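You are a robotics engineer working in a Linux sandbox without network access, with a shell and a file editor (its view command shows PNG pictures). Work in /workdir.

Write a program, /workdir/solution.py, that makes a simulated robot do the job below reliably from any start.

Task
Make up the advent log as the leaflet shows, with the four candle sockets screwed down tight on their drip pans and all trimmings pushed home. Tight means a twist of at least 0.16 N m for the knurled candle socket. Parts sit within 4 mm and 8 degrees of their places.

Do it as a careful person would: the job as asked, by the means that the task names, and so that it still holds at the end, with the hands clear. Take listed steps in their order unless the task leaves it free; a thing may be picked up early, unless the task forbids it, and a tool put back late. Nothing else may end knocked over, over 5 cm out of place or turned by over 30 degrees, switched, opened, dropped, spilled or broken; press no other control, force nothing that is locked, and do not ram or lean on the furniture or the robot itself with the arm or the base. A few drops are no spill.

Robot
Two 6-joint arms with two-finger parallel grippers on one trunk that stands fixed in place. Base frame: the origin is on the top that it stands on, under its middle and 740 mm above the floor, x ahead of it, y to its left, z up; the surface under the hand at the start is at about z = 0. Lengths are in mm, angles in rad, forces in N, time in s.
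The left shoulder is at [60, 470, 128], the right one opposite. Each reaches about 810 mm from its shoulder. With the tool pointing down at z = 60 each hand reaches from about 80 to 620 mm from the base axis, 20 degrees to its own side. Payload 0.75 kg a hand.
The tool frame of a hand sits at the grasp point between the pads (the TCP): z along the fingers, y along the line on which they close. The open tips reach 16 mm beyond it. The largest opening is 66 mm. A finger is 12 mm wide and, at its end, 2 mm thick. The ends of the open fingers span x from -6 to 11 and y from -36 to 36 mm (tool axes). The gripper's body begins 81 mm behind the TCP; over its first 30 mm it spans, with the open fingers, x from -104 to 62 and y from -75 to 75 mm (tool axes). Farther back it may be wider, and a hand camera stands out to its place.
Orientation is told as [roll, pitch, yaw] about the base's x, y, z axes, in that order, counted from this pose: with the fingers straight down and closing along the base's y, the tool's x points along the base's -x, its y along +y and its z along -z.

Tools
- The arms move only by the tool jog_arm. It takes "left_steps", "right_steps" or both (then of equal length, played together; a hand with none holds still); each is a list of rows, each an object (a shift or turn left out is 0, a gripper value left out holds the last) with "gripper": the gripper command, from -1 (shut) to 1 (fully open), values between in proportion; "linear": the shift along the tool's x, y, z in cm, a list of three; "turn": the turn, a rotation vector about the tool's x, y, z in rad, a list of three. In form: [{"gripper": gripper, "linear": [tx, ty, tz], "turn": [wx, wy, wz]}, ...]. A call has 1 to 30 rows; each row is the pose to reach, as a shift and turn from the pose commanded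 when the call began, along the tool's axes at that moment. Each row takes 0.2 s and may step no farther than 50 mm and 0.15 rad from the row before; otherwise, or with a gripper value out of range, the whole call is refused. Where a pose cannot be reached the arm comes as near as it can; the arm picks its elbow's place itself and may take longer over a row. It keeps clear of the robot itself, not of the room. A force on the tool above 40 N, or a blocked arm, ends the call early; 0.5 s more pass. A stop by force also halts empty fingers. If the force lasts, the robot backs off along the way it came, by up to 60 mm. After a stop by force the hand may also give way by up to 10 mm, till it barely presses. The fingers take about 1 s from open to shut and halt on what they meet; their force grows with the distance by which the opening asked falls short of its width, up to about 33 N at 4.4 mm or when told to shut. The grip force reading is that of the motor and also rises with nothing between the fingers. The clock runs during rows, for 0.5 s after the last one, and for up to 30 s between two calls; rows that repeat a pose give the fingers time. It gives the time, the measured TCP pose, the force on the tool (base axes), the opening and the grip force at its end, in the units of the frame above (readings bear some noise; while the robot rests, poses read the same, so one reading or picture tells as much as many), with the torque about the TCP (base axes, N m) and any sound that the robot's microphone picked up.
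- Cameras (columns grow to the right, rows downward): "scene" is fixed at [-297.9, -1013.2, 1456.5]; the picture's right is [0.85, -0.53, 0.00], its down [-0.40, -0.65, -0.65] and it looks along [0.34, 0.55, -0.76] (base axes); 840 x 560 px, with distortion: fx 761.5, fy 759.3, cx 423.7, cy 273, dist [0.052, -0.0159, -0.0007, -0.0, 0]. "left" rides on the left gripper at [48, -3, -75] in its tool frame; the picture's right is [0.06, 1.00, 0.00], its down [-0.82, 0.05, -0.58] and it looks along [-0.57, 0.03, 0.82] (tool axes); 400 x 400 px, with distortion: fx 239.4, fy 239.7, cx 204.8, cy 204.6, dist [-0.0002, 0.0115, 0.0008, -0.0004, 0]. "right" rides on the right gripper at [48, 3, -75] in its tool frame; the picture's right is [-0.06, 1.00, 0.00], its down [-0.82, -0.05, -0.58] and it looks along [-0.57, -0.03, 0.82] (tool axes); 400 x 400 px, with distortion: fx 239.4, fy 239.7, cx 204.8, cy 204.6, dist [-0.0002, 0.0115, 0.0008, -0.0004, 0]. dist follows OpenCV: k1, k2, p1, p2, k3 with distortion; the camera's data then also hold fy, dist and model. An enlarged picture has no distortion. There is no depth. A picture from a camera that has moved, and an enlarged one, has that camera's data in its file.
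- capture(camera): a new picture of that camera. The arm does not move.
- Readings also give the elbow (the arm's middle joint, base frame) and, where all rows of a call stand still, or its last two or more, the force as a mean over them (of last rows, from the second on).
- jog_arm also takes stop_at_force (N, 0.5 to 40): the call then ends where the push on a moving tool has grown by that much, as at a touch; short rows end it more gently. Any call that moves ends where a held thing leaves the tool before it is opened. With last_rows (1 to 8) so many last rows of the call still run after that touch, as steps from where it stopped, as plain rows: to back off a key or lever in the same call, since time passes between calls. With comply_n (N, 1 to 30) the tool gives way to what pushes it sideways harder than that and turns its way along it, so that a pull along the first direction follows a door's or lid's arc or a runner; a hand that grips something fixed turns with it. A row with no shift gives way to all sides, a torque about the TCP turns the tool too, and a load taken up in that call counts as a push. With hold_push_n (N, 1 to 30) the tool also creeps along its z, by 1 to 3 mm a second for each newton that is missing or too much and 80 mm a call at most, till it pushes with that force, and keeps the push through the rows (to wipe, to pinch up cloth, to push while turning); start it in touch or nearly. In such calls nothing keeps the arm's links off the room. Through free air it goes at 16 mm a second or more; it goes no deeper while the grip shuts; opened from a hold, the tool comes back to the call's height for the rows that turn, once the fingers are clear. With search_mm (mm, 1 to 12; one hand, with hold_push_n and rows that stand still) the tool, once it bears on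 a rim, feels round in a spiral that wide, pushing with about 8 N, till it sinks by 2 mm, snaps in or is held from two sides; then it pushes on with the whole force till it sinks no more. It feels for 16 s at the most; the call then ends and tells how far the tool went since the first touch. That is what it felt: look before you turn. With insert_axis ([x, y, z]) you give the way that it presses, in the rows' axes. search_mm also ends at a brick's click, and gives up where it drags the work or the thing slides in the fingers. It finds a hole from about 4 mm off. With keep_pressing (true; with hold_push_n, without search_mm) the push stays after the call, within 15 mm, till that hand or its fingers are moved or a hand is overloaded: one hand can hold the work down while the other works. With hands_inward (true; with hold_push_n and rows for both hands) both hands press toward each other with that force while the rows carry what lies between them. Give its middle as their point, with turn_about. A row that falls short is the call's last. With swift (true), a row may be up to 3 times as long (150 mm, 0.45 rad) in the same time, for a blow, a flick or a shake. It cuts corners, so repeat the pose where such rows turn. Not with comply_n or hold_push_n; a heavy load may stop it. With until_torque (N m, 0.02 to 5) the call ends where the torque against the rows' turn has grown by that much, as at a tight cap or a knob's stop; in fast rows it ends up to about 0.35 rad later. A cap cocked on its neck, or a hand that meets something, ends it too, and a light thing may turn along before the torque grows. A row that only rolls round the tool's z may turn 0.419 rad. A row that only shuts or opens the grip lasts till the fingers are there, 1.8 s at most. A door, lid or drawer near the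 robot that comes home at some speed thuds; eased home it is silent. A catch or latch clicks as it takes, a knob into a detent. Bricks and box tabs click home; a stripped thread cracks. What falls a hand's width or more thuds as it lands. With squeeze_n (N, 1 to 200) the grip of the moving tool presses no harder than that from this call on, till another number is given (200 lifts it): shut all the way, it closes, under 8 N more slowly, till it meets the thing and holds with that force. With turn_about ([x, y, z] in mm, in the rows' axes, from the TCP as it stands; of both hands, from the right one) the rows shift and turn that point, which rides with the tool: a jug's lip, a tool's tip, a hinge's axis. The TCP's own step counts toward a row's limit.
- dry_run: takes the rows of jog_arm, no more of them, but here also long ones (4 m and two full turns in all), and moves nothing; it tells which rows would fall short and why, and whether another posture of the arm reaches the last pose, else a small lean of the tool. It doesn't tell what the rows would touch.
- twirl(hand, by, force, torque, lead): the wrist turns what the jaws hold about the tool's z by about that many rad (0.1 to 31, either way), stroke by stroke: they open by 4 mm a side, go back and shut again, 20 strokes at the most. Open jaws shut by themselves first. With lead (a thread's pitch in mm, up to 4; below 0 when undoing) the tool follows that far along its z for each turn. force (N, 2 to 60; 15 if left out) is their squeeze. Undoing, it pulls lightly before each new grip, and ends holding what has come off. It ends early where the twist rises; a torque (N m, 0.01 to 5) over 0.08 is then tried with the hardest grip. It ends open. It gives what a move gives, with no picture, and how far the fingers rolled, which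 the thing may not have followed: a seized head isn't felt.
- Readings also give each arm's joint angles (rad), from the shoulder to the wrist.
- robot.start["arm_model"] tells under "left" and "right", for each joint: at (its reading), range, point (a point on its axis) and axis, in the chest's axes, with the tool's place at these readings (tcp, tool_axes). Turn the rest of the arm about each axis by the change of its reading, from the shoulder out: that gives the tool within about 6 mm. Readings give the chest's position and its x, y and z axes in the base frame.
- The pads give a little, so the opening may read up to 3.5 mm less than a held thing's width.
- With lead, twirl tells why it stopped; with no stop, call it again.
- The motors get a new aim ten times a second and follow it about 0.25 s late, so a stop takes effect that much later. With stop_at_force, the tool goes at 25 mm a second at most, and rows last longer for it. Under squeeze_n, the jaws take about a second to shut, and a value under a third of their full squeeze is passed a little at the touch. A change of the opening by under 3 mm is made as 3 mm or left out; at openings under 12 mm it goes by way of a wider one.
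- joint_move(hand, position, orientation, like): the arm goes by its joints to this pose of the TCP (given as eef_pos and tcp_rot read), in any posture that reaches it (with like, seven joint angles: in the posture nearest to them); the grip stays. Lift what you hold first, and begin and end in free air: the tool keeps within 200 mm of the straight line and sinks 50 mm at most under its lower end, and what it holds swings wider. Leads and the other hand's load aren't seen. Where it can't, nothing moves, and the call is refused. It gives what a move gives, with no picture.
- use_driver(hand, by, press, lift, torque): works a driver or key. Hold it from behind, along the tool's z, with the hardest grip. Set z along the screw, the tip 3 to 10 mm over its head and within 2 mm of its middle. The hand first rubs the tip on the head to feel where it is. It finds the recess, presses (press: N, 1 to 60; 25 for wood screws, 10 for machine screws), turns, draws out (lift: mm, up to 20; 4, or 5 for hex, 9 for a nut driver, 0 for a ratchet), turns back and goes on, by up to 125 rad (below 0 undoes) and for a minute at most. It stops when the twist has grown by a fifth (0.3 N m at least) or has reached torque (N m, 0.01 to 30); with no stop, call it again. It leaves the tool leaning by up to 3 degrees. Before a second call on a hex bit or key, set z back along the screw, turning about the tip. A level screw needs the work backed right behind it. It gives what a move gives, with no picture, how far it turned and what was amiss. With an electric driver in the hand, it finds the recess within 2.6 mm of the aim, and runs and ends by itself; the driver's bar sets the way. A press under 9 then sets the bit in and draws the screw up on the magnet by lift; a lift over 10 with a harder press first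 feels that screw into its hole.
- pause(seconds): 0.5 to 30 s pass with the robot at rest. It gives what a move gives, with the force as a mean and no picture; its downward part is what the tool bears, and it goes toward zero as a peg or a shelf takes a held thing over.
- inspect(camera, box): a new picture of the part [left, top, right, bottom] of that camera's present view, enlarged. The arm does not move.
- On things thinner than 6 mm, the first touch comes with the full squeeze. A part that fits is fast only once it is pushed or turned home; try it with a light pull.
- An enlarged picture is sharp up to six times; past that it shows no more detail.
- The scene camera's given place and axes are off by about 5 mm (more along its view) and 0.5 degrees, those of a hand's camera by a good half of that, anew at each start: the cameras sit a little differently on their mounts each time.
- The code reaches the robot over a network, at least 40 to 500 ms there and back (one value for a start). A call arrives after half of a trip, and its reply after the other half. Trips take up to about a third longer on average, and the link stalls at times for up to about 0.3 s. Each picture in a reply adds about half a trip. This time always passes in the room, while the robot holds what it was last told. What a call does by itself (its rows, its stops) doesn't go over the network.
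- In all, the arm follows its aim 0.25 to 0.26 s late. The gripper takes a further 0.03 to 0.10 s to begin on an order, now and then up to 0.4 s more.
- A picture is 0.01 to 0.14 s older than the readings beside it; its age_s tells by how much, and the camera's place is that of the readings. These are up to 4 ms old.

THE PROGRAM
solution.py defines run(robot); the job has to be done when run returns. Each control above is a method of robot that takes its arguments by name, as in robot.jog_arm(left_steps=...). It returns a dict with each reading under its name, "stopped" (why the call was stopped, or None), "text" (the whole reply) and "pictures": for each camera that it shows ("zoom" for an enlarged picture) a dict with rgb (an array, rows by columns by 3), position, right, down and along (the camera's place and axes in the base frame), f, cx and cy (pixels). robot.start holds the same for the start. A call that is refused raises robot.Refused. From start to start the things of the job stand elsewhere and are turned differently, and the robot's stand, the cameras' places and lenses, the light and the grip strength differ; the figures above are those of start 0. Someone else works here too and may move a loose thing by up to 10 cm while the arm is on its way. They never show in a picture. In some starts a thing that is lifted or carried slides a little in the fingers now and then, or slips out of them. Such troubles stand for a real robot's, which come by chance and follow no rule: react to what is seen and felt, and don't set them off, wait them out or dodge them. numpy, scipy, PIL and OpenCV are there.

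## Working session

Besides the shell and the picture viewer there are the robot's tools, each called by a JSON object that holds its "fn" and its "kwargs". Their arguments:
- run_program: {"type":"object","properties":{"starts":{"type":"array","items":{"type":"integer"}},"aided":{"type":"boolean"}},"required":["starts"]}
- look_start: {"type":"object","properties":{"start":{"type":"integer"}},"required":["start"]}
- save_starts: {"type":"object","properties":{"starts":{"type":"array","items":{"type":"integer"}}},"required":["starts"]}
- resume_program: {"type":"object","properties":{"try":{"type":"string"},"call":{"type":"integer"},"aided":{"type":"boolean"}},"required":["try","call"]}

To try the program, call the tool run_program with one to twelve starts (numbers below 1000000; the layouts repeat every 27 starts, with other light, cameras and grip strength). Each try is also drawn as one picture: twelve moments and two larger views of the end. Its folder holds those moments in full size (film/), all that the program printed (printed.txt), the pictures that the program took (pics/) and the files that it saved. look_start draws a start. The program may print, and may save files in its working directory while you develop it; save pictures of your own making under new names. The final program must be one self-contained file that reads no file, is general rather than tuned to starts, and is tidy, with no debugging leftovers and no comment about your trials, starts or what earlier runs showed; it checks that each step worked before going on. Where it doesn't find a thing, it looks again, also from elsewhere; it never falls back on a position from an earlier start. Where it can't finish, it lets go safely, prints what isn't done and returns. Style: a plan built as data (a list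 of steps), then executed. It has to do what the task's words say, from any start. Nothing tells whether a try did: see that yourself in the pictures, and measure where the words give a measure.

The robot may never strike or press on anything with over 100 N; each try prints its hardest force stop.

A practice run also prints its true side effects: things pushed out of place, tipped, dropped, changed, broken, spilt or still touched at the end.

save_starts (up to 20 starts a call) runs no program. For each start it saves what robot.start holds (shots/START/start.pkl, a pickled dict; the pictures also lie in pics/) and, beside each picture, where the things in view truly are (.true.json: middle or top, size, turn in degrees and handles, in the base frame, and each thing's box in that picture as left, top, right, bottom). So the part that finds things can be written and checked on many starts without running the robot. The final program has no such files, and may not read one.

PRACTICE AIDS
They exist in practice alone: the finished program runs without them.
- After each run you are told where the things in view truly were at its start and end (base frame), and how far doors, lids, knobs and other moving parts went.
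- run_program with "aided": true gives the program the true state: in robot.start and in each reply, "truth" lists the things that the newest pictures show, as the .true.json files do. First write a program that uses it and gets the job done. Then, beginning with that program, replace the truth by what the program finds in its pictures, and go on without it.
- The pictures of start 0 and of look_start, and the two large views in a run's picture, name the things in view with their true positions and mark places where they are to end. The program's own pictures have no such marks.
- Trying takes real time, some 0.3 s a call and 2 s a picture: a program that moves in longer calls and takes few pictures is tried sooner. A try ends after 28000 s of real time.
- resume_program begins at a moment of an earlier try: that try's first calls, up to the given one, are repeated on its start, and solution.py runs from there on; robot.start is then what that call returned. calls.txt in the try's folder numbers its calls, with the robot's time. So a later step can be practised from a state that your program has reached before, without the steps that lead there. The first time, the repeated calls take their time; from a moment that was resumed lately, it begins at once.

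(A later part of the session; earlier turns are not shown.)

```bash
cd /workdir; cat src/a_geometry.py src/b_solids.py src/c_arm.py
```

```text
import contextlib
import functools
import itertools
import math
from dataclasses import dataclass, field

import cv2
import numpy as np
from scipy import ndimage
from scipy.optimize import least_squares
from scipy.sparse.csgraph import dijkstra
from scipy.spatial import ConvexHull
from scipy.spatial.transform import Rotation

# ---------------------------------------------------------------- geometry

X, Y, Z = np.eye(3)
DOWN = np.diag([-1.0, 1.0, -1.0])
rad = np.radians


class Trouble(Exception):
    """A step did not work out."""


def norm(v):
    return np.linalg.norm(v, axis=-1)


def unit(v):
    v = np.asarray(v, float)
    return v / np.maximum(norm(v), 1e-12)[..., None]


def turn(vector):
    """Rotation matrix of a rotation vector, or of each one in a stack."""
    vector = np.array(vector, float)
    if vector.ndim == 1:
        return cv2.Rodrigues(vector)[0]
    return Rotation.from_rotvec(vector).as_matrix()


def turn_vector(matrix):
    return Rotation.from_matrix(matrix).as_rotvec()


def turn_onto(a, b):
    """The least rotation that takes direction a to direction b."""
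    axis = np.cross(a, b)
    if norm(axis) < 1e-9:
        axis = np.cross(a, [0.3, 0.5, 0.8])
    return turn(unit(axis) * angle_between(a, b))


def angle_between(a, b):
    return np.arccos(np.clip(np.sum(unit(a) * unit(b), -1), -1, 1))


def frame(rotation=np.eye(3), position=(0, 0, 0)):
    """A 4 x 4 pose, or a stack of them."""
    rotation, position = np.asarray(rotation, float), np.asarray(position, float)
    pose = np.zeros(np.broadcast_shapes(rotation.shape[:-2], position.shape[:-1]) + (4, 4))
    pose[..., :3, :3], pose[..., :3, 3], pose[..., 3, 3] = rotation, position, 1
    return pose


def inverse(pose):
    back = np.swapaxes(pose[..., :3, :3], -1, -2)
    return frame(back, -(back @ pose[..., :3, 3:])[..., 0])


def apply(pose, points):
    """Points given in a pose's axes, in the outer frame."""
    points = np.asarray(points, float)
    if points.ndim == 1:
        return pose[..., :3, :3] @ points + pose[..., :3, 3]
    return points @ np.swapaxes(pose[..., :3, :3], -1, -2) + pose[..., None, :3, 3]


def shifted(pose, shift):
    return frame(pose[..., :3, :3], pose[..., :3, 3] + shift)


def nudged(pose, change):
    """The pose shifted by change[:3] and turned about its origin by change[3:]."""
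    return frame(turn(change[3:6]) @ pose[:3, :3], pose[:3, 3] + change[:3])


def flat(x, y, yaw, z=0.0):
    return frame(turn(Z * yaw), (x, y, z))


def between(a, b, fractions):
    """Poses on the straight way from a to b."""
    t = np.asarray(fractions, float)[:, None]
    spin = turn_vector(b[:3, :3] @ a[:3, :3].T)
    return frame(turn(t * spin) @ a[:3, :3], a[:3, 3] + t * (b[:3, 3] - a[:3, 3]))


# -------------------------------------------------------------- kinematics

SIDES = {"left": 1, "right": -1}
JOINT_AXES = (2, 1, 1, 2, 1, 2)
LINKS = np.array([[0, 0, 0], [0, 0, 0], [59.55, 0, 300], [0, 0, 200], [0, 0, 100], [0, 0, 104.8]])
TOOL_LENGTH = 95.0
LINK_MASSES = (0.8, 0.32, 0.41, 0.12, 0.55)


class Chain:
    """One arm's joints: waist, shoulder, elbow, forearm roll, wrist pitch, wrist roll."""

    def __init__(self, name, start):
        model = start["arm_model"][name]
        self.shoulder = np.round(np.add(start["chest position"], model["point"][1]))
        self.footing = np.eye(3)
        self.signs = np.where(np.equal(JOINT_AXES, 2), -SIDES[name], 1)
        limits = np.delete(np.array(model["range"]), 2, 0) * self.signs[:, None]
        self.low, self.high = limits.min(1), limits.max(1)

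    def from_reading(self, angles):
        return np.delete(np.asarray(angles, float), 2) * self.signs

    def to_reading(self, q):
        return np.insert(q * self.signs, 2, 0.0)

    def forward(self, q):
        """The tool pose, and each joint's place and axis."""
        q = np.asarray(q, float)
        rotation = np.broadcast_to(self.footing, q.shape[:-1] + (3, 3))
        place, places, axes = self.shoulder, [], []
        for j, k in enumerate(JOINT_AXES):
            place = place + rotation @ LINKS[j]
            places.append(place)
            axes.append(rotation[..., k])
            a, b = (k + 1) % 3, (k + 2) % 3
            cos, sin = np.cos(q[..., j, None]), np.sin(q[..., j, None])
            old, rotation = rotation, rotation.copy()
            rotation[..., a] = cos * old[..., a] + sin * old[..., b]
            rotation[..., b] = cos * old[..., b] - sin * old[..., a]
        tool = frame(rotation, place + rotation[..., 2] * TOOL_LENGTH)
        return tool, np.stack(places, -2), np.stack(axes, -2)

    def tool(self, q):
        return self.forward(q)[0]

    def solve(self, tool, like=None):
        """Joint angles for tool poses, with the wrist as in `like`; NaN beyond reach."""
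        rotation = self.footing.T @ tool[..., :3, :3]
        wrist = (tool[..., :3, 3] - self.shoulder) @ self.footing - rotation[..., 2] * (LINKS[5, 2] + TOOL_LENGTH)
        upper, fore = norm(LINKS[2]), LINKS[3, 2] + LINKS[4, 2]
        crook = math.atan2(LINKS[2, 0], LINKS[2, 2])
        cos = (norm(wrist) ** 2 - upper ** 2 - fore ** 2) / (2 * upper * fore)
        bend = np.arccos(np.where(np.abs(cos) < 1, cos, np.nan))
        waist = np.arctan2(wrist[..., 1], wrist[..., 0])
        lean = (np.arctan2(norm(wrist[..., :2]), wrist[..., 2])
                - np.arctan2(fore * np.sin(bend), upper + fore * np.cos(bend)))
        cw, sw, cp, sp = np.cos(waist), np.sin(waist), np.cos(lean + bend), np.sin(lean + bend)
        forearm = np.stack([np.stack([cw * cp, sw * cp, -sp], -1), np.stack([-sw, cw, 0 * cw], -1),
                            np.stack([cw * sp, sw * sp, cp], -1)], -2)
        m = forearm @ rotation
        roll = np.arctan2(m[..., 1, 2], m[..., 0, 2])
        flip = np.where(np.cos(roll - (0 if like is None else like[..., 3])) < 0, -1, 1)
        return np.stack([waist, lean - crook, bend + crook,
                         np.arctan2(flip * m[..., 1, 2], flip * m[..., 0, 2]),
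                         flip * np.arccos(np.clip(m[..., 2, 2], -1, 1)),
                         np.arctan2(flip * m[..., 2, 1], -flip * m[..., 2, 0])], -1)

    def load(self, q):
        """The torque that gravity puts on each joint (N m)."""
        _, places, axes = self.forward(q)
        centres = (places[..., 1:, :] + places[..., [2, 3, 4, 5, 5], :]) / 2
        torque = np.zeros(np.shape(q))
        for link, mass in enumerate(LINK_MASSES):
            lever = centres[..., link, None, :] - places[..., :link + 2, :]
            axis = axes[..., :link + 2, :]
            moment = axis[..., 1] * lever[..., 0] - axis[..., 0] * lever[..., 1]
            torque[..., :link + 2] += moment * mass * 9.81e-3
        return torque

    def within_limits(self, q, spare):
        return np.all((q > self.low + spare) & (q < self.high - spare), -1)


# ------------------------------------------------------------------ solids

class Solid:
    """A convex body: its corners, and the planes that bound it."""

    def __init__(self, corners, planes=None):
        self.corners = np.asarray(corners, float)
        self.planes = np.unique(ConvexHull(self.corners).equations.round(4), axis=0) if planes is None else planes
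        self.low, self.high = self.corners.min(0), self.corners.max(0)

    def at(self, pose):
        return Solid(apply(pose, self.corners), self.planes @ inverse(pose))

    def distance(self, points):
        return (points @ self.planes[:, :3].T + self.planes[:, 3]).max(-1)

    def hides(self, points, eyes, margin=0.0):
        """Which lines from the points to the eyes pass through the body."""
        start = points @ self.planes[:, :3].T + self.planes[:, 3] - margin
        rate = (eyes - points) @ self.planes[:, :3].T
        with np.errstate(divide="ignore", invalid="ignore"):
            crossing = -start / rate
        enter = np.where(rate < 0, crossing, 0).max(-1)
        return np.maximum(enter, 0) < np.minimum(np.where(rate >= 0, crossing, 1).min(-1), 1)


def block(low, high):
    return Solid(list(itertools.product(*zip(low, high))))


def rings(profile, count):
    """Points of a body of revolution, from (height, radius) pairs."""
    angles = np.linspace(0, 2 * np.pi, count, endpoint=False)
    return np.concatenate([np.stack([r * np.cos(angles), r * np.sin(angles), np.full(count, float(z))], 1)
                           for z, r in profile])


def fill(low, high, radius):
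    """Balls (x, y, z, radius) that fill a box."""
    axes = [np.linspace(a + radius, b - radius, max(2, math.ceil((b - a) / radius / 1.6))) if b - a > 2.01 * radius
            else [(a + b) / 2] for a, b in zip(low, high)]
    return np.array([[*centre, 1.1 * radius] for centre in itertools.product(*axes)])


FINGER_SECTIONS = np.array([[16, -3, 9, 0, 2.5], [-40, -28, 26, 4, 23], [-53, -33, 28, 5, 25], [-78, -25, 20, 5, 25]])
BODY_BOXES = (((-32, -75, -100), (14, 75, -76), 12), ((-40, -22, -225), (22, 22, -98), 22),
              ((-115, -32, -135), (-50, 32, -90), 16), ((14, -10, -95), (62, 10, -73), 10))


def finger_balls():
    balls, z = [], 16.0
    while z > -70:
        left, right, inner, outer = (np.interp(-z, -FINGER_SECTIONS[:, 0], column) for column in FINGER_SECTIONS.T[1:])
        radius = max((outer - inner) / 2, 1.6)
        balls.append(fill((left, inner, z - 2 * radius), (right, inner + 2 * radius, z), radius))
        z -= 1.5 * radius
    return np.concatenate(balls)


FINGER_BALLS = finger_balls()
BODY_BALLS = np.concatenate([fill(*box) for box in BODY_BOXES])
FINGERS = [Solid([(x, side * y, z) for z, *sizes in FINGER_SECTIONS for x in sizes[:2] for y in sizes[2:]])
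           for side in (1, -1)]
BODY = [block(low, high) for low, high, _ in BODY_BOXES]
FOREARM = Solid(rings([(-40, 36), (340, 36)], 8))
FINGER_SIDES = np.repeat([1, -1, 0], [len(FINGER_BALLS), len(FINGER_BALLS), len(BODY_BALLS)])


def hand_balls(gap):
    finger = FINGER_BALLS + (0, gap / 2, 0, 0)
    return np.concatenate([finger, finger * (1, -1, 1, 1), BODY_BALLS])


def finger_solids(tool, gap):
    return [finger.at(tool @ frame(position=Y * side * gap / 2)) for finger, side in zip(FINGERS, (1, -1))]


def clearance(points, radii, solids, limit=30.0):
    """The least gap between each set of balls and the solids, up to a limit."""
    gaps = np.full(points.shape[:-2], limit).reshape(-1)
    radii = np.broadcast_to(radii, points.shape[:-1]).ravel()
    count, points = points.shape[-2], points.reshape(-1, 3)
    bottoms = points[:, 2] - radii - limit
    for solid in solids:
        near = np.flatnonzero(bottoms < solid.high[2])
        for k in (1, 0):
            middle, half = (solid.high[k] + solid.low[k]) / 2, (solid.high[k] - solid.low[k]) / 2
            near = near[np.abs(points[near, k] - middle) < half + radii[near] + limit]
        if len(near):
            np.minimum.at(gaps, near // count, solid.distance(points[near]) - radii[near])
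    return gaps


def hidden(points, eyes, solids, margin=0.0):
    points, eyes = np.broadcast_arrays(points, eyes)
    low, high = np.minimum(points, eyes).min(0), np.maximum(points, eyes).max(0)
    result = np.zeros(len(points), bool)
    for solid in solids:
        if np.all(solid.low - margin < high) and np.all(solid.high + margin > low):
            result |= solid.hides(points, eyes, margin)
    return result


def camera_pose(eye, target, top, raised=0.0):
    """A camera at `eye` that shows `target` so many rad above the picture's middle."""
    along = unit(np.subtract(target, eye))
    down = -unit(top - along * np.sum(along * top, -1)[..., None])
    return frame(np.stack([np.cross(down, along), down, along], -1) @ turn(X * -raised), eye)

# --------------------------------------------------------------------- arms

OPEN = 66.0
STRETCHED = 0.7
FULL_SQUEEZE = 200
USUAL_ANGLES = np.array([0, 0.2, 1.4, 0, 1.4, 0])
STIFFNESS = np.array([140.0, 220, 300, 70, 40, 10])


class Arm:
    """A soft arm. Poses are true ones: joint errors and friction are taken out here.

    `q` holds the joint readings and `aim` the angles last commanded.
    """

    def __init__(self, robot, name):
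        self.robot, self.name, self.side = robot, name, SIDES[name]
        self.told, self.chain = Chain(name, robot.start), Chain(name, robot.start)
        self.zero, self.flex, self.gain = np.zeros((3, 6))
        self.partner = self.held = self.grip = None
        self.width = 0.0
        self.read(robot.start)
        self.aim = self.q.copy()
        self.learnt = np.zeros((2, 6))
        picture = robot.start["pictures"][name]
        self.lens = picture["f"], picture["cx"], picture["cy"], picture["rgb"].shape[0]
        self.told_mount = frame(turn(Z * -0.06 * self.side) @ turn(Y * -0.6126) @ turn(Z * np.pi / 2),
                                (47.7, -2.8 * self.side, -75.0))
        self.mount = self.told_mount.copy()
        self.grey = np.array([0.1, 0.1])

    def read(self, reply):
        joints = self.chain.from_reading(reply[self.name + "_joint angles"])
        facing = Rotation.from_euler("xyz", reply[self.name + "_tcp_rot"]).as_matrix() @ DOWN
        self.q = self.agreed(joints, frame(facing, reply[self.name + "_eef_pos"]), 0.5)
        self.gap = reply[self.name + "_finger_gap"]
        self.force = np.array(reply[self.name + "_wrist_force"])
        self.torque = np.array(reply[self.name + "_ft_torque"])
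        self.reply = reply
        if self.held:
            self.held.pose = self.pose @ self.grip

    def call(self, control, **arguments):
        try:
            reply = getattr(self.robot, control)(**arguments)
        except self.robot.Refused as why:
            raise Trouble(f"the {self.name} arm refused {control}: {why}") from None
        self.read(reply)
        if self.partner:
            self.partner.read(reply)

    def agreed(self, q, tool, weight):
        """Joint readings, bettered by a reading of the tool's pose."""
        change = self.told.solve(tool, q) - q
        return q + weight * change if np.all(np.abs(change) < rad(1.0)) else q

    def true_angles(self, q=None):
        q = self.q if q is None else q
        return q + self.error(q)

    def read_angles(self, true):
        return true - self.error(true - self.zero)

    def error(self, q):
        return self.zero + self.gain * (q - USUAL_ANGLES) + self.flex * self.told.load(q)

    @property
    def pose(self):
        return self.chain.tool(self.true_angles())

    @property
    def camera(self):
        return self.pose @ self.mount

    def lead(self, q, heading):
        """How far the aim must lie from q for joints that slide that way (-1 to 1)."""
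        load = self.chain.load(q)[..., 1, None]
        shoulder = np.eye(6)[1]
        rising = rad([0.19, 0.35, 0.10, 0.20, 0.20, 0.22] - 0.09 * load * shoulder) + self.learnt[0]
        falling = rad([-0.19, -0.70, -0.86, -0.15, -0.35, -0.22] - 0.285 * load * shoulder) + self.learnt[1]
        return (rising + falling) / 2 + heading * (rising - falling) / 2

    def learn(self, heading):
        """Take each joint's friction from where a free move has just left it."""
        surprise = np.clip(self.aim - self.q - self.lead(self.q, heading), -rad(0.3), rad(0.3))
        self.learnt += 0.45 * surprise * np.array([heading > 0, heading < 0])
        self.learnt = np.clip(self.learnt, -rad(0.6), rad(0.6))

    def swing(self, true):
        """Go by the joints to these true angles, through free air.

        Where that is refused, or an arm at full stretch reads its own friction as a force, go on row by row.
        """
        goal = self.read_angles(true)
        aim = goal + self.lead(goal, np.clip((goal - self.q) / rad(0.5), -1, 1))
        tool = self.told.tool(aim)
        try:
            self.call("joint_move", hand=self.name, position=tool[:3, 3].tolist(),
                      orientation=Rotation.from_matrix(tool[:3, :3] @ DOWN).as_euler("xyz").tolist(),
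                      like=self.chain.to_reading(aim).tolist())
        except Trouble:
            pass
        else:
            self.aim = aim
            if not (self.q[2] < STRETCHED and "force" in (self.reply["stopped"] or "")):
                return self.check()
            self.resync()
        self.command(list(np.linspace(self.aim, aim, 3 + int(14 * np.abs(aim - self.aim).max()))[1:]))

    def check(self):
        """Make sure that the last move went as it was told."""
        stopped = self.reply["stopped"]
        if stopped and "left the tool" in stopped:
            self.held = None
        if stopped or np.abs(self.q - self.aim).max() > rad(12):
            self.resync()
            raise Trouble(f"the {self.name} arm {stopped or 'did not follow'}")

    def resync(self):
        """Reckon the aim anew after a call that has changed it by itself."""
        self.aim = self.q + self.lead(self.q, 0)

    def command(self, aims, **options):
        """Run through these commanded joint angles, one a row, or more rows where the step is long."""
        if not np.isfinite(aims).all():
            raise Trouble(f"the {self.name} arm cannot reach there")
        while aims:
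            tools = [self.told.tool(self.aim)]
            while aims and len(tools) <= 30:
                step = inverse(tools[-1]) @ self.told.tool(aims[0])
                share = 1 / max(1.0, norm(step[:3, 3]) / 35, norm(turn_vector(step[:3, :3])) / 0.12)
                self.aim = aims.pop(0) if share == 1 else self.aim + share * (aims[0] - self.aim)
                tools.append(self.told.tool(self.aim))
            self.jog([{"linear": (step[:3, 3] / 10).tolist(), "turn": turn_vector(step[:3, :3]).tolist()}
                      for step in inverse(tools[0]) @ np.array(tools[1:])], **options)
            self.check()

    def jog(self, rows, **options):
        self.call("jog_arm", **{self.name + "_steps": rows}, **options)

    def path(self, *targets, step=12.0):
        """Joint readings along the straight ways from pose to pose, or None if the arm cannot follow them."""
        poses = [self.pose]
        for target in targets:
            length = norm(target[:3, 3] - poses[-1][:3, 3])
            swivel = norm(turn_vector(target[:3, :3] @ poses[-1][:3, :3].T))
            count = max(1, math.ceil(length / step), math.ceil(swivel / 0.07))
            poses += list(between(poses[-1], target, np.arange(1, count + 1) / count))
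        path = [self.true_angles()]
        for pose in poses[1:]:
            path.append(self.chain.solve(pose, path[-1]))
        path = self.read_angles(np.array(path))
        if self.chain.within_limits(path[1:], 0.0).all() and np.abs(np.diff(path, axis=0)).max() < 0.6:
            return path
        return None

    def glide(self, *targets, step=12.0, free=True, **options):
        """Go straight from pose to pose in rows of `step` mm, with the friction made up for."""
        path = self.path(*targets, step=step)
        if path is None:
            raise Trouble(f"the {self.name} arm cannot reach there")
        aims, aim, at, heading = [], self.aim, path[0], np.zeros(6)
        for goal in path[1:]:
            moving = np.abs(goal - at) > rad(0.06)
            heading = np.where(moving, np.sign(goal - at), heading)
            aim = np.where(moving, goal + self.lead(goal, heading), aim)
            at = np.where(moving, goal, at)
            aims.append(aim)
        self.command(aims + aims[-1:], **options)
        if free:
            self.learn(heading)

    def withdraw(self, *shifts):
        """Move off by the first of these shifts that the arm can make."""
        for shift in shifts:
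            if self.path(shifted(self.pose, shift), step=6.0) is not None:
                return self.glide(shifted(self.pose, shift), step=6.0, free=False)

    def roll_to(self, angle, step=0.4, **options):
        """Turn the wrist alone; tells whether it got there without a stop on torque."""
        while abs(angle - self.aim[5]) > 1e-6:
            by = np.clip(angle - self.aim[5], -29 * step, 29 * step)
            self.aim = self.aim + by * np.eye(6)[5]
            self.jog([{"turn": [0, 0, float(t)]} for t in np.linspace(0, by, 2 + int(abs(by) / step))[1:]], **options)
            if self.reply["stopped"] and options:
                say('  roll stop', extra(self.reply), 'aim-q', np.degrees(self.aim - self.q), 'lead', np.degrees(self.lead(self.q, 0))) #dev
                self.resync()
                return False
            self.check()
        return True

    @property
    def twist(self):
        """The torque against a turn of the wrist (N m)."""
        return -self.torque @ self.told.tool(self.q)[:3, 2]

    def relax(self):
        """Aim where the joints are in balance, so that they neither creep nor press."""
        self.command([self.q + self.lead(self.q, 0)])

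    def press(self, pose, point, force):
        """Aim at a pose, and lean on it with a force straight down through a point."""
        true = self.chain.solve(pose, self.true_angles())
        _, places, axes = self.chain.forward(true)
        q = self.read_angles(true)
        aim = q + self.lead(q, 0) - np.cross(axes, point - places)[:, 2] * force / 1000 / STIFFNESS
        self.command([(self.aim + aim) / 2] + [aim] * 3)

    def fingers(self, gap, squeeze=FULL_SQUEEZE):
        """Set the opening (mm); gives the opening that is reached."""
        self.jog([{"gripper": float(np.clip(2 * gap / OPEN - 1, -1, 1))}], squeeze_n=squeeze)
        return self.gap

    def look(self, point=None, radius=0.0):
        """A picture of the whole view, or enlarged about a ball of this radius."""
        f, cx, cy, size = self.lens
        box = [0, 0, size, size]
        if point is not None:
            x, y, depth = apply(inverse(self.camera), point)
            half = int(np.clip(f * radius / max(depth, 1) * (1 + (x * x + y * y) / depth ** 2) ** 0.5, 45, size / 2))
            u, v = (int(np.clip(c + f * t / max(depth, 1), half, size - half)) for c, t in ((cx, x), (cy, y)))
            box = [u - half, v - half, u + half, v + half]
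        picture = self.robot.inspect(camera=self.name, box=box)["pictures"]["zoom"]
        return View(picture, self)


def given_camera(picture):
    u, _, vt = np.linalg.svd(np.stack([picture["right"], picture["down"], picture["along"]], 1))
    return frame(u @ vt, picture["position"])


class View:
    """A picture from a hand camera, with the joint readings at which it was taken."""

    def __init__(self, picture, arm):
        self.rgb = np.asarray(picture["rgb"])
        self.f, self.centre = picture["f"], np.array([picture["cx"], picture["cy"]]) - 0.5
        self.arm, self.gap, self.maps = arm, arm.gap, None
        self.q = arm.agreed(arm.q, given_camera(picture) @ inverse(arm.told_mount), 1.0)
        self.place()

    def place(self):
        self.tool = self.arm.chain.tool(self.arm.true_angles(self.q))
        self.pose = self.tool @ self.arm.mount

    def project(self, points):
        local = (np.asarray(points, float) - self.pose[:3, 3]) @ self.pose[:3, :3]
        return self.centre + self.f * local[..., :2] / np.maximum(local[..., 2:], 1.0)

    def rays(self, pixels):
        plane = (np.asarray(pixels, float) - self.centre) / self.f
        return unit(np.concatenate([plane, np.ones_like(plane[..., :1])], -1)) @ self.pose[:3, :3].T

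    def on_level(self, pixels, height):
        rays, eye = self.rays(pixels), self.pose[:3, 3]
        return eye + rays * (height - eye[2]) / np.minimum(rays[..., 2:], -1e-3)
```

```bash
cd /workdir; cat src/f_motion.py src/g_world.py src/h_grasp.py
```

```text
# ------------------------------------------------------------------- moving

TABLE = block((-400, -900, -100), (1100, 900, 0))
FIXTURES = [TABLE, Solid(rings([(0, 56), (700, 56)], 8)), block((745, -900, 0), (1100, 900, 900))] + [
    Solid(rings(profile, 12) + (60, 470 * side, 0)) for side in SIDES.values()
    for profile in ([(0, 117), (86, 117)], [(86, 66), (170, 66)])]

# The robot itself keeps its hands out of these zones round the arms' feet.
KEEP_OUT = [Solid(rings([(0, 128), (88, 128)], 24) + (50, 470 * side, 0)) for side in SIDES.values()]


def arm_solids(arm):
    """The forearm, hand and fingers of an arm as it stands."""
    tool, places, axes = arm.chain.forward(arm.true_angles())
    forearm = FOREARM.at(frame(turn_onto(Z, axes[3]), places[2]))
    return [forearm] + [solid.at(tool) for solid in BODY] + finger_solids(tool, arm.gap)


def room_for(arm, q, solids, gap=None, load=None, limit=30.0):
    """The clearance of the arm, its hand and the balls of a load, at each set of joint angles."""
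    tool, places, _ = arm.chain.forward(np.atleast_2d(q))
    balls = hand_balls(arm.gap if gap is None else gap)
    if load is not None:
        balls = np.concatenate([balls, load])
    t = np.linspace(0, 1, 8)[:, None]
    points = np.concatenate([apply(tool, balls[:, :3]), places[:, 2:3] * (1 - t) + places[:, 4:5] * t], 1)
    return clearance(points, np.r_[balls[:, 3], np.full(8, 34.0)], solids, limit)


def solve_all(arm, tools, spare=0.1):
    """Joint angles for each tool pose, in both wrist postures: (index of the pose, angles)."""
    both = [arm.chain.solve(tools, np.full(6, roll)) for roll in (0, np.pi)]
    q, index = np.concatenate(both), np.tile(np.arange(len(tools)), 2)
    good = arm.chain.within_limits(q, spare) & (q[:, 2] > 0.4) & (np.abs(q[:, 4]) > 0.25) & (np.abs(q[:, 3]) < 2.0)
    return index[good], q[good]


def effort(a, b):
    return np.abs(a - b) @ (1.0, 1.0, 0.7, 0.6, 0.4, 0.25)


def clear_swing(arm, a, b, solids, load, needed):
    """Whether the joints can go straight from a to b with the room that is needed at each posture."""
    q = np.linspace(a, b, 3 + int(25 * effort(a, b)))
    return all(np.all(room_for(arm, some, solids, load=load, limit=21.0) >= needed(some))
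               for some in (q[1::3], np.delete(q, np.s_[1::3], 0)))


def stages(arm, a, b):
    """A swing, split into stages on which the tool neither strays nor sags much."""
    points = arm.chain.tool(np.linspace(a, b, 15))[:, :3, 3]
    stray = norm(points - np.linspace(points[0], points[-1], 15)).max()
    if stray < 150 and points[:, 2].min() > points[[0, -1], 2].min() - 35:
        return [b]
    return stages(arm, a, (a + b) / 2) + stages(arm, (a + b) / 2, b)


def refuges(arm, q):
    """Postures near q through which an arm may get out of a tight spot."""
    tool = arm.chain.tool(q)
    inward = unit((arm.chain.shoulder - tool[:3, 3]) * (1, 1, 0))
    across = np.cross(Z, inward)
    ways = unit([Z, Z + inward, inward, inward + across, inward - across, across + 0.3 * Z, 0.3 * Z - across,
                 -tool[:3, 2], -(tool @ arm.mount)[:3, 2]])
    moved = arm.chain.solve(shifted(tool, np.r_[50 * ways, 130 * ways]), q)
    return np.r_[moved, [q - rad([0, 25, 0, 0, 0, 0]), [q[0], -0.5, 1.7, *q[3:]], [q[0], -0.5, 1.7, 0, 1.6, q[5]]]]


def route(arm, goal, solids, load=None):
    """Joint-space way points to the goal that keep clear of everything."""
    start = arm.true_angles()
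    nodes = np.r_[refuges(arm, start), refuges(arm, goal)]
    nodes = np.r_[[start, goal], nodes[arm.chain.within_limits(nodes, 0.06)]]
    room = room_for(arm, nodes, solids, load=load)
    for wish, rise in ((20.0, 80.0), (14.0, 40.0), (10.0, 15.0)):
        def needed(q):
            """Less room than is wished for will do only near an end that has no more."""
            return np.minimum(wish, (room[:2] - 2.0 + rise * effort(q[:, None], nodes[:2])).min(1))

        costs = (0.3 + effort(nodes[:, None], nodes)) * np.outer(*[room >= needed(nodes)] * 2)
        checked = set()
        while True:
            lengths, before = dijkstra(costs, indices=1, return_predecessors=True)
            if np.isinf(lengths[0]):
                break
            way = [0]
            while way[-1] != 1:
                way.append(before[way[-1]])
            for a, b in set(zip(way, way[1:])) - checked:
                if not clear_swing(arm, nodes[a], nodes[b], solids, load, needed):
                    costs[a, b] = costs[b, a] = 0
                    break
                checked.add((a, b))
            else:
                return [stage for a, b in zip(way, way[1:]) for stage in stages(arm, nodes[a], nodes[b])]
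    raise Trouble(f"no clear way for the {arm.name} arm")


def viewpoints(arm, target, directions, distances, solids, marks=None):
    """Clear joint angles from which the hand's camera sees the target: (angles, unit vectors to the camera)."""
    eyes = (target + np.asarray(directions)[:, None] * np.asarray(distances, float)[:, None]).reshape(-1, 3)
    for mark in [target] if marks is None else marks:
        if len(eyes):
            eyes = eyes[~hidden(mark, eyes, [solid for solid in solids if solid.distance(mark) > 0])]
    rolls = turn(np.outer(np.arange(8) * np.pi / 4, Z))
    along = unit(target - eyes)
    cameras = camera_pose(eyes, target, np.cross(along, np.cross(along, [0.02, 0.01, 1.0])))
    cameras = (cameras[:, None] @ frame(rolls @ turn(X * -0.22))).reshape(-1, 4, 4)
    index, q = solve_all(arm, cameras @ inverse(arm.mount))
    return q, cameras[index, :3, 3]


def first_clear(arm, q, cost, solids, least, **options):
    """The index of the cheapest joint angles that leave enough room, or None."""
    order = np.argsort(cost)
    for begin in range(0, len(order), 60):
        batch = order[begin:begin + 60]
        good = room_for(arm, q[batch], solids, limit=least + 1.0, **options) >= least
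        if good.any():
            return batch[good.argmax()]
    return None


def dome(elevations, count=16):
    """Unit vectors all round, at these elevations (degrees)."""
    azimuth, elevation = np.meshgrid(np.arange(count) * 2 * np.pi / count, rad(elevations))
    return np.stack([np.cos(azimuth) * np.cos(elevation), np.sin(azimuth) * np.cos(elevation),
                     np.sin(elevation)], -1).reshape(-1, 3)


def load_of(arm):
    """The corners of what an arm holds, as balls in its tool's axes."""
    return None if arm.held is None else np.pad(apply(arm.grip, arm.held.kind.corners), ((0, 0), (0, 1)))


# ------------------------------------------------------------ the work table

STUDS = np.array([[6.7, y, 0] for y in (-150, -50, 50, 150)], float)
STUD_HEIGHT = 12.0
BOARD_PEGS = np.array([[x, y, 18] for x in (-102, -34, 34, 102) for y in (-62, 0)], float)
TRIMMINGS = (TREE, STAR, CONE, BAUBLE, FLOWER)
LOG = block((-76, -201, -LOG_HEIGHT), (76, 201, 0))
POST = Solid(rings([(0, 3), (STUD_HEIGHT, 3)], 6))
HOME = {PAN: (0.0, STUD_HEIGHT), SOCKET: (2.0, STUD_HEIGHT - 2.0), CANDLE: (17.0, 20.0),
        **{kind: (-18.0, 18.0) for kind in TRIMMINGS}}


@dataclass(eq=False)
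class Site:
    """A place for a part: `point` is where its foot ends, `entry` how far above that it meets the mouth."""
    point: np.ndarray
    entry: float = 0.0
    tilt: float = 0.0
    final: bool = False
    yaw: float = 0.0
    cost: float = 0.0

    @property
    def mouth(self):
        return self.point + Z * self.entry

    def holds(self, part, slack):
        """Whether a part stands straight in this place, at most so many mm too high."""
        x, y, z = part.foot + Z * part.bias - self.point
        return math.hypot(x, y) < 7 and -7 < z < slack and part.tilt < 0.12

    def misalignment(self, part):
        """The turn about the vertical that would make a star face the right way."""
        angle = self.yaw - math.atan2(part.pose[1, 0], part.pose[0, 0])
        return (angle + np.pi / 2) % np.pi - np.pi / 2 if part.kind is STAR else 0.0


class World:
    """What is known of the things on the table."""

    def __init__(self, log):
        self.log, self.parts = log, []
        self.fixtures = {}

    def fixed(self):
        y = self.log[1, 3]
        solids = FIXTURES + [LOG.at(self.log), block((205, y - 750, 0), (525, y - 424, 32)),
                             block((235, y - 720, 0), (490, y - 445, 80)), block((285, y + 460, 0), (490, y + 700, 55))]
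        if not self.fixtures:
            return solids + [block((180, y + 220, 0), (540, y + 460, 110)), block((180, y - 440, 0), (540, y - 200, 105)),
                             Solid([(x, y + side, z) for side in (-250, 250)
                                    for x, z in ((490, 0), (745, 0), (625, 275), (745, 275))])]
        return solids + [solid for part in self.fixtures.values() for solid in part.solids]

    def solids(self, *without):
        return self.fixed() + self.things(*without)

    def things(self, *without):
        """The studs, the pegs and the parts."""
        posts = [*apply(self.log, STUDS)]
        if self.fixtures:
            posts += [*apply(self.fixtures[LEFT_BOARD].pose, BOARD_PEGS)]
        return ([POST.at(frame(position=point)) for point in posts]
                + [solid for part in self.parts if part not in without for solid in part.solids])

    def holes(self, *without):
        """The mouths of the log's empty holes."""
        feet = np.array([part.foot for part in self.parts if part not in without] + [np.zeros(3)])
        holes = apply(self.log, LOG_HOLES)
        return holes[norm(holes[:, None] - Z * 15 - feet).min(1) > 12]

    def loose(self, kind):
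        return [part for part in self.parts if part.kind is kind and not part.home]

    def elbow_room(self, part):
        """How far a part lies from the log, as far as that matters, or much more if it was found to be stuck."""
        return min(LOG.at(self.log).distance(part.middle), 70.0) + 100.0 * part.stuck

    def is_taken(self, site, part):
        """Whether another loose part is where this one has to go."""
        return any(norm((other.middle - site.point)[:2]) < 24 and other.middle[2] > LOG_HEIGHT
                   for other in self.parts if other is not part and not other.home)

    def move_log(self, change):
        """The log has been shifted, and with it all that stands on it."""
        for part in self.parts:
            if LOG.at(self.log).distance(part.foot) < 25 and part.middle[2] > LOG_HEIGHT:
                part.pose = change @ part.pose
        self.log = change @ self.log

    def home(self, kind, x, y):
        height, entry = HOME[kind]
        return Site(apply(self.log, (x, y, height)), entry, final=True,
                    yaw=math.atan2(self.log[1, 1], self.log[0, 1]))

    def stands(self, part, goal):
        """Free places where a part can be put down to be taken anew."""
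        kind, y = part.kind, self.log[1, 3]
        table = [np.array([x, y + dy, 0.0]) for x in (160, 200, 240) for dy in range(-160, 161, 40)]
        ledge = [apply(self.log, (-54, dy, 0)) for dy in (-125, -75, -25, 25, 75, 125)]
        sites = []
        if kind in TRIMMINGS:
            sites += [Site(mouth - Z * 11, 11.0) for mouth in self.holes(part)]
        elif kind is PAN:
            sites += [Site(point) for point in table]
        else:
            sites += [Site(point, cost=0.8 * (kind is CANDLE)) for point in ledge + table]
        if kind is CANDLE:
            sites += [Site(other.foot + Z * 19, 16.0) for other in self.parts if other.kind is SOCKET and other.home]
        if kind is not PAN and part.tilt > 0.3:
            sites += [Site(point, tilt=rad(kind.rests[kind is not SOCKET]), cost=0.3) for point in table]
        bodies = [solid for other in self.parts if other is not part for solid in other.solids]
        free = []
        for site in sites:
            reach = max(kind.middle[2], 30) + 15 if site.tilt else norm(kind.corners[:, :2]).max() + 5
            column = site.mouth + np.outer([12, 30, 50], Z) + Z * 6 * (site.entry > 0)
            here = norm((part.foot - site.point)[:2]) < 8 or (site.tilt and norm((part.middle - site.point)[:2]) < 30)
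            if not here and clearance(column[None], reach, bodies)[0] > -6 * (kind is CANDLE and site.entry > 0):
                free.append(site)
        return free

    def settle(self, part):
        """Set a lying part right on what bears it, and note how much higher it was seen."""
        part.bias = 0.0
        if part.tilt > 0.3 or part.kind in (PAN, SOCKET):
            corners = apply(part.pose, part.kind.corners)
            heights = np.arange(-8, 8.1, 0.5)
            gaps = clearance(corners + heights[:, None, None] * Z, 0.0, self.fixed())
            if gaps.min() < 0 < gaps.max():
                part.bias = -heights[np.argmax(gaps > 0)]
                part.pose = shifted(part.pose, -Z * part.bias)


# ----------------------------------------------------------------- grasping

FINGER_MIDDLE = 3.0
SPINS = frame(turn(np.outer(np.arange(32) * np.pi / 16, Z)))
BACK_OFF = 60.0


@dataclass
class Grasps:
    """Ways to hold one kind of part: tool poses in its axes, with their widths, pitches and costs."""
    tools: np.ndarray
    widths: np.ndarray
    pitches: np.ndarray
    costs: np.ndarray
    best: np.ndarray


@functools.cache
def grasps_of(kind):
    rows, depths = [], ((7.5, 0.1), (11, 0.25), (3, 0))
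    pitches = rad(np.r_[np.arange(-112.5, 113, 7.5), np.outer((-1, 1), (125, 137, 150, 165)).ravel(), 180])
    for grip in kind.grips:
        for skew, spin in itertools.product(rad(grip.skews), rad(grip.spins)):
            plain = not skew and spin == rad(grip.spins[0])
            for pitch, (depth, cost) in itertools.product(pitches if plain else rad(np.r_[-135:-44:15, 45:136:15]),
                                                          depths[:None if plain else 2]):
                middle = 0.0 if kind is SOCKET and abs(pitch) < 0.01 else FINGER_MIDDLE
                facing = turn(Z * spin) @ turn(X * skew) @ turn(Y * pitch) @ DOWN
                tool = frame(facing, Z * grip.height) @ frame(position=(-middle, 0, -depth))
                shut, wide = hand_balls(grip.width + 3), hand_balls(grip.width + 6)
                way = tool @ frame(position=np.outer((-10, -20, -35), Z))
                if min(clearance(apply(tool, shut[:, :3])[None], shut[:, 3], kind.solids)[0],
                       clearance(apply(way, wide[:, :3]), wide[:, 3], kind.solids).min()) > 0:
                    rows.append((tool, grip.width, pitch, grip.cost + cost + 0.35 * abs(pitch) + 0.1 * (not plain),
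                                 not grip.cost))
    return Grasps(*map(np.array, zip(*rows)))


def resting_poses(part):
    """A part's pose, and those that look the same."""
    if part.kind is STAR:
        return part.pose @ SPINS[::16]
    level = unit(np.cross(Z, part.axis)) if part.tilt > 0.02 else unit(np.cross(part.axis, X))
    return frame(np.stack([np.cross(level, part.axis), level, part.axis], 1), part.foot) @ SPINS


def site_poses(kind, site):
    if site.tilt:
        poses = frame(turn(Y * site.tilt)) @ frame(turn(Z * np.pi / 2 * (kind is STAR))) @ SPINS[::16]
        poses = shifted(poses, -apply(poses[0], kind.middle) * (1, 1, 0) + Z * (1 - apply(poses[0], kind.corners)[:, 2].min()))
        return shifted((SPINS[::2, None] @ poses).reshape(-1, 4, 4), site.point)
    return frame(turn(Z * site.yaw), site.point) @ SPINS[::16 if site.final and kind is STAR else 1]


def awkwardness(q):
    """The cost of a posture: stretched, near a singular wrist or near the limits."""
    return (1.5 * ramp(q[:, 2], 1.0, 0.4) ** 2 + 0.6 * ramp(np.abs(q[:, 4]), 0.7, 0.25) + 0.15 * np.abs(q[:, 3])
            + 0.02 * np.abs(q[:, 5]))


@dataclass
class Stance:
    """An arm at a part: the cost, the joint angles, the part's pose (from the site, if any) and how wide the fingers open."""
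    cost: float
    q: np.ndarray
    pose: np.ndarray
    opening: float


def stances(arm, kind, poses, allowed, ground, things, origin, failed):
    """For each allowed grasp that the arm can take on one of the poses, the best stance; `failed` hops are shunned.

    The hand may graze the ground, but not the things on it.
    """
    grasps = grasps_of(kind)
    k, j = (index.ravel() for index in np.meshgrid(np.arange(len(poses)), np.flatnonzero(allowed)))
    tools = poses[k] @ grasps.tools[j]
    steep = np.flatnonzero((tools[:, 2, 2] < 0.02) & (np.abs(tools[:, 2, 1]) < 0.65))
    index, q = solve_all(arm, tools[steep], 0.12)
    index = steep[index]
    back = frame(position=-Z * BACK_OFF)
    for way in (tools @ back, shifted(tools, Z * 70)):
        far = arm.chain.solve(way[index], q)
        good = arm.chain.within_limits(far, 0.08) & (far[:, 2] > 0.35) & (np.abs(far - q).max(1) < 0.9)
        index, q = index[good], q[good]
    tools, k, j = tools[index], k[index], j[index]
    ground, things = ([solid for solid in some if solid.distance(poses[0, :3, 3]) < 260] for some in (ground, things))
    solids = things + [solid.at(frame(position=-Z * 7)) if solid.high[2] < 40 else solid for solid in ground]
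    cost = awkwardness(q) + 0.25 * (1 + tools[:, 2, 2]) + 0.8 * np.abs(tools[:, 2, 1])
    for stance in (stance for hop in failed if hop.arm is arm for stance in (hop.pick, hop.place)):
        cost += 0.7 * ramp(effort(q, stance.q), 0.7, 0.2)

    def room(moved, gaps, solids):
        points = apply(moved, hand_balls(0)[:, :3])
        points += moved[:, None, :3, 1] * FINGER_SIDES[:, None] * gaps[:, None, None] / 2
        return clearance(points, hand_balls(0)[:, 3], solids, 10.0) if len(moved) else np.zeros(0)

    cost += 3.0 * ramp(room(arm.told.tool(arm.read_angles(q)), grasps.widths[j] + 12, KEEP_OUT), 7, -5)
    best = {}
    for margin, penalty in ((7.0, 0.0), (4.5, 0.25), (2.5, 0.7)):
        gaps = np.minimum(grasps.widths[j] + 2 * margin, OPEN)
        known = np.array([best[i].cost if i in best else np.inf for i in range(len(grasps.costs))])
        alive, least = cost + penalty < known[j], np.full(len(j), 10.0)
        for moved, near, spare in ((tools, ground, None), (tools, solids, 0), (shifted(tools, Z * 12), things, 0),
                                   (shifted(tools, Z * 35), ground + things, 0),
                                   (tools @ frame(position=-Z * 25), ground + things, 0), (tools @ back, ground + things, 4)):
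            gap = room(moved[alive], gaps[alive], near)
            least[alive] = np.minimum(least[alive], np.where(gap > 0.3, 10, 3 + 1.5 * gap) if spare is None else gap - spare)
            alive &= least > -1.5
        total = cost + penalty + 0.7 * (1 - least / 10) ** 2 + 0.8 * ramp(least, 3, -1.5) * 2
        for i in np.flatnonzero(alive):
            if j[i] not in best or total[i] < best[j[i]].cost:
                best[j[i]] = Stance(total[i], q[i], shifted(poses[k[i]], -origin), gaps[i])
    return best


def stance_as_held(arm, site, solids):
    """The best stance in which a part gets to a site as it now sits in the fingers: angles and pose, or None."""
    poses = site_poses(arm.held.kind, site)
    tools = poses @ inverse(arm.grip)
    index, q = solve_all(arm, tools)
    above = arm.chain.solve(shifted(tools[index], Z * 55), q)
    good = arm.chain.within_limits(above, 0.06) & (np.abs(above - q).max(1) < 0.9)
    index, q, above = index[good], q[good], above[good]
    if not len(q):
        return None
    room = np.min([room_for(arm, some, solids, limit=10.0) for some in (q, (2 * q + above) / 3, above)], 0)
    best = np.argmin(awkwardness(q) + 0.1 * effort(q, arm.true_angles()) - room / 4)
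    return (q[best], shifted(poses[index[best]], -site.point)) if room[best] > -3 else None


@dataclass
class Hop:
    """One pick and place."""
    cost: float
    arm: Arm
    grasp: int
    pick: Stance
    place: Stance
    site: Site


STEEPEST = {PAN: 0.3, SOCKET: 0.01, CANDLE: 0.8}


def plan_hop(arms, world, part, goal, failed=()):
    """The next hop on a part's best way to its goal, or None."""
    kind, ground, things, grasps = part.kind, world.fixed(), world.things(part), grasps_of(part.kind)
    numbers = np.arange(len(grasps.costs))
    costs = grasps.costs + sum(0.4 * (grasps.widths == grasps.widths[hop.grasp]) for hop in failed)
    lying = 2.6 + sum(2.0 for hop in failed if hop.site.tilt)

    def options(poses, allowed, origin=0.0):
        return {arm: stances(arm, kind, poses, np.isin(numbers, list(allowed[arm])), ground, things, origin, failed)
                for arm in arms}

    def join(picks, places, site):
        hops = [Hop(costs[j] + picks[arm][j].cost + places[arm][j].cost + site.cost,
                    arm, j, picks[arm][j], places[arm][j], site)
                for arm in arms for j in picks[arm] if j in places[arm]]
        return min(hops, key=lambda hop: hop.cost, default=None)

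    def lower(site):
        return 1.0 + site.cost + norm((site.point - goal.point)[:2]) / 500 + lying * (site.tilt > 0)

    final = numbers[grasps.best & (np.abs(grasps.pitches) < STEEPEST.get(kind, 0.55))]
    starts = options(resting_poses(part), dict.fromkeys(arms, numbers))
    ends = options(site_poses(kind, goal), dict.fromkeys(arms, final), goal.point)
    best = join(starts, ends, goal)
    if best and goal.holds(part, goal.entry - 3):
        return best
    least = best.cost if best else np.inf
    floor = min((costs[j] + stance.cost for arm in arms for j, stance in starts[arm].items()), default=np.inf)
    for site in sorted(world.stands(part, goal), key=lower):
        if lower(site) + floor + 0.6 >= least:
            break
        poses = site_poses(kind, site)
        first = join(starts, options(poses, starts, site.point), site)
        if first is None:
            continue
        second = None if site.tilt else join(options(poses, ends), ends, goal)
        total = lower(site) - site.cost + first.cost + (second.cost if second else 0.4 if site.tilt else 2.5)
        if total < least:
            best, least = first, total
    return best


@dataclass
class Stroke:
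    """A stroke of the shut fingers that pushes a part along the table by `shift`."""
    arm: Arm
    q: np.ndarray
    first: np.ndarray
    last: np.ndarray
    shift: np.ndarray


def ways_out(world, part, solids):
    """The shifts by which a part can slide over the table into the open, the best first."""
    corners = apply(part.pose, part.kind.corners)
    shifts = (dome([0]) @ world.log[:3, :3].T)[:, None] * np.arange(10, 181, 10.0)[:, None]
    least = min(clearance(corners[None] + Z * 3, 0.0, solids)[0], -1) - 2
    free = clearance(corners + Z * 3 + shifts[..., None, :], 0.0, solids).reshape(shifts.shape[:2]) > least
    ends = np.array([part.foot, part.middle]) + shifts[..., None, :]
    room = clearance(ends, 0.0, [solid for solid in solids if solid is not TABLE], 50.0).reshape(free.shape)
    cost = norm(shifts) / 150 - room / 15 + 2 * ramp(ends[..., 1, 0], 480, 650) + 2 * ramp(ends[..., 1, 0], 170, 70)
    cost[~np.logical_and.accumulate(free, 1) | (norm(shifts) < 35) | (corners[:, 2].min() > 6)] = np.inf
    return [shifts[i, cost[i].argmin()] for i in np.argsort(cost.min(1)) if np.isfinite(cost[i].min())]


def plan_stroke(arms, world, part):
    """A stroke that brings a part out of a tight spot, or None."""
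    solids, balls = world.solids(part), hand_balls(0)
    leans = [turn_onto(Z, up) for up in np.r_[[Z], dome((75, 60, 45), 8)]]
    for shift in ways_out(world, part, solids):
        way = unit(shift)
        facings = (frame(leans)[:, None] @ SPINS[::4] @ frame(turn_onto(X, way) @ DOWN)).reshape(-1, 4, 4)
        tips = np.array([part.middle - back * way + aside * np.cross(Z, way) - down * Z for back, aside, down
                         in itertools.product((30, 45, 60, 75), (0, -6, 6), (2, 8))])
        backs = np.repeat((part.middle - tips) @ way, len(facings))
        first = (shifted(facings, tips[:, None]) @ frame(position=(-FINGER_MIDDLE, 0, -16))).reshape(-1, 4, 4)
        last = shifted(first, np.outer(backs - part.kind.size + norm(shift), way))
        room = clearance(apply(first, balls[:, :3]), balls[:, 3], part.solids, 10.0) - 2
        along = [first + share * (last - first) for share in (0, 1, 0.5, 0.25, 0.75, 0.12, 0.38, 0.62, 0.88)]
        for tools in along + [shifted(end, Z * rise) for end in (first, last) for rise in (20, 50)]:
            alive = np.flatnonzero(room > 0.5)
            room[alive] = np.minimum(room[alive], clearance(apply(tools[alive], balls[:, :3]), balls[:, 3], solids))
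        choices, alive = [], np.flatnonzero(room > 0.5)
        for arm in arms:
            index, q = solve_all(arm, first[alive], 0.15)
            index, far = alive[index], arm.chain.solve(last[alive[index]], q)
            good = arm.chain.within_limits(far, 0.12) & (far[:, 2] > 0.4) & (np.abs(far - q).max(1) < 1.0)
            cost = awkwardness(q) + awkwardness(far) + 1 + first[index, 2, 2] + backs[index] / 100 + 2 / room[index]
            choices += [(cost[i], Stroke(arm, q[i], first[index[i]], last[index[i]], shift)) for i in np.flatnonzero(good)]
        if choices:
            return min(choices, key=lambda choice: choice[0])[1]
    return None
```

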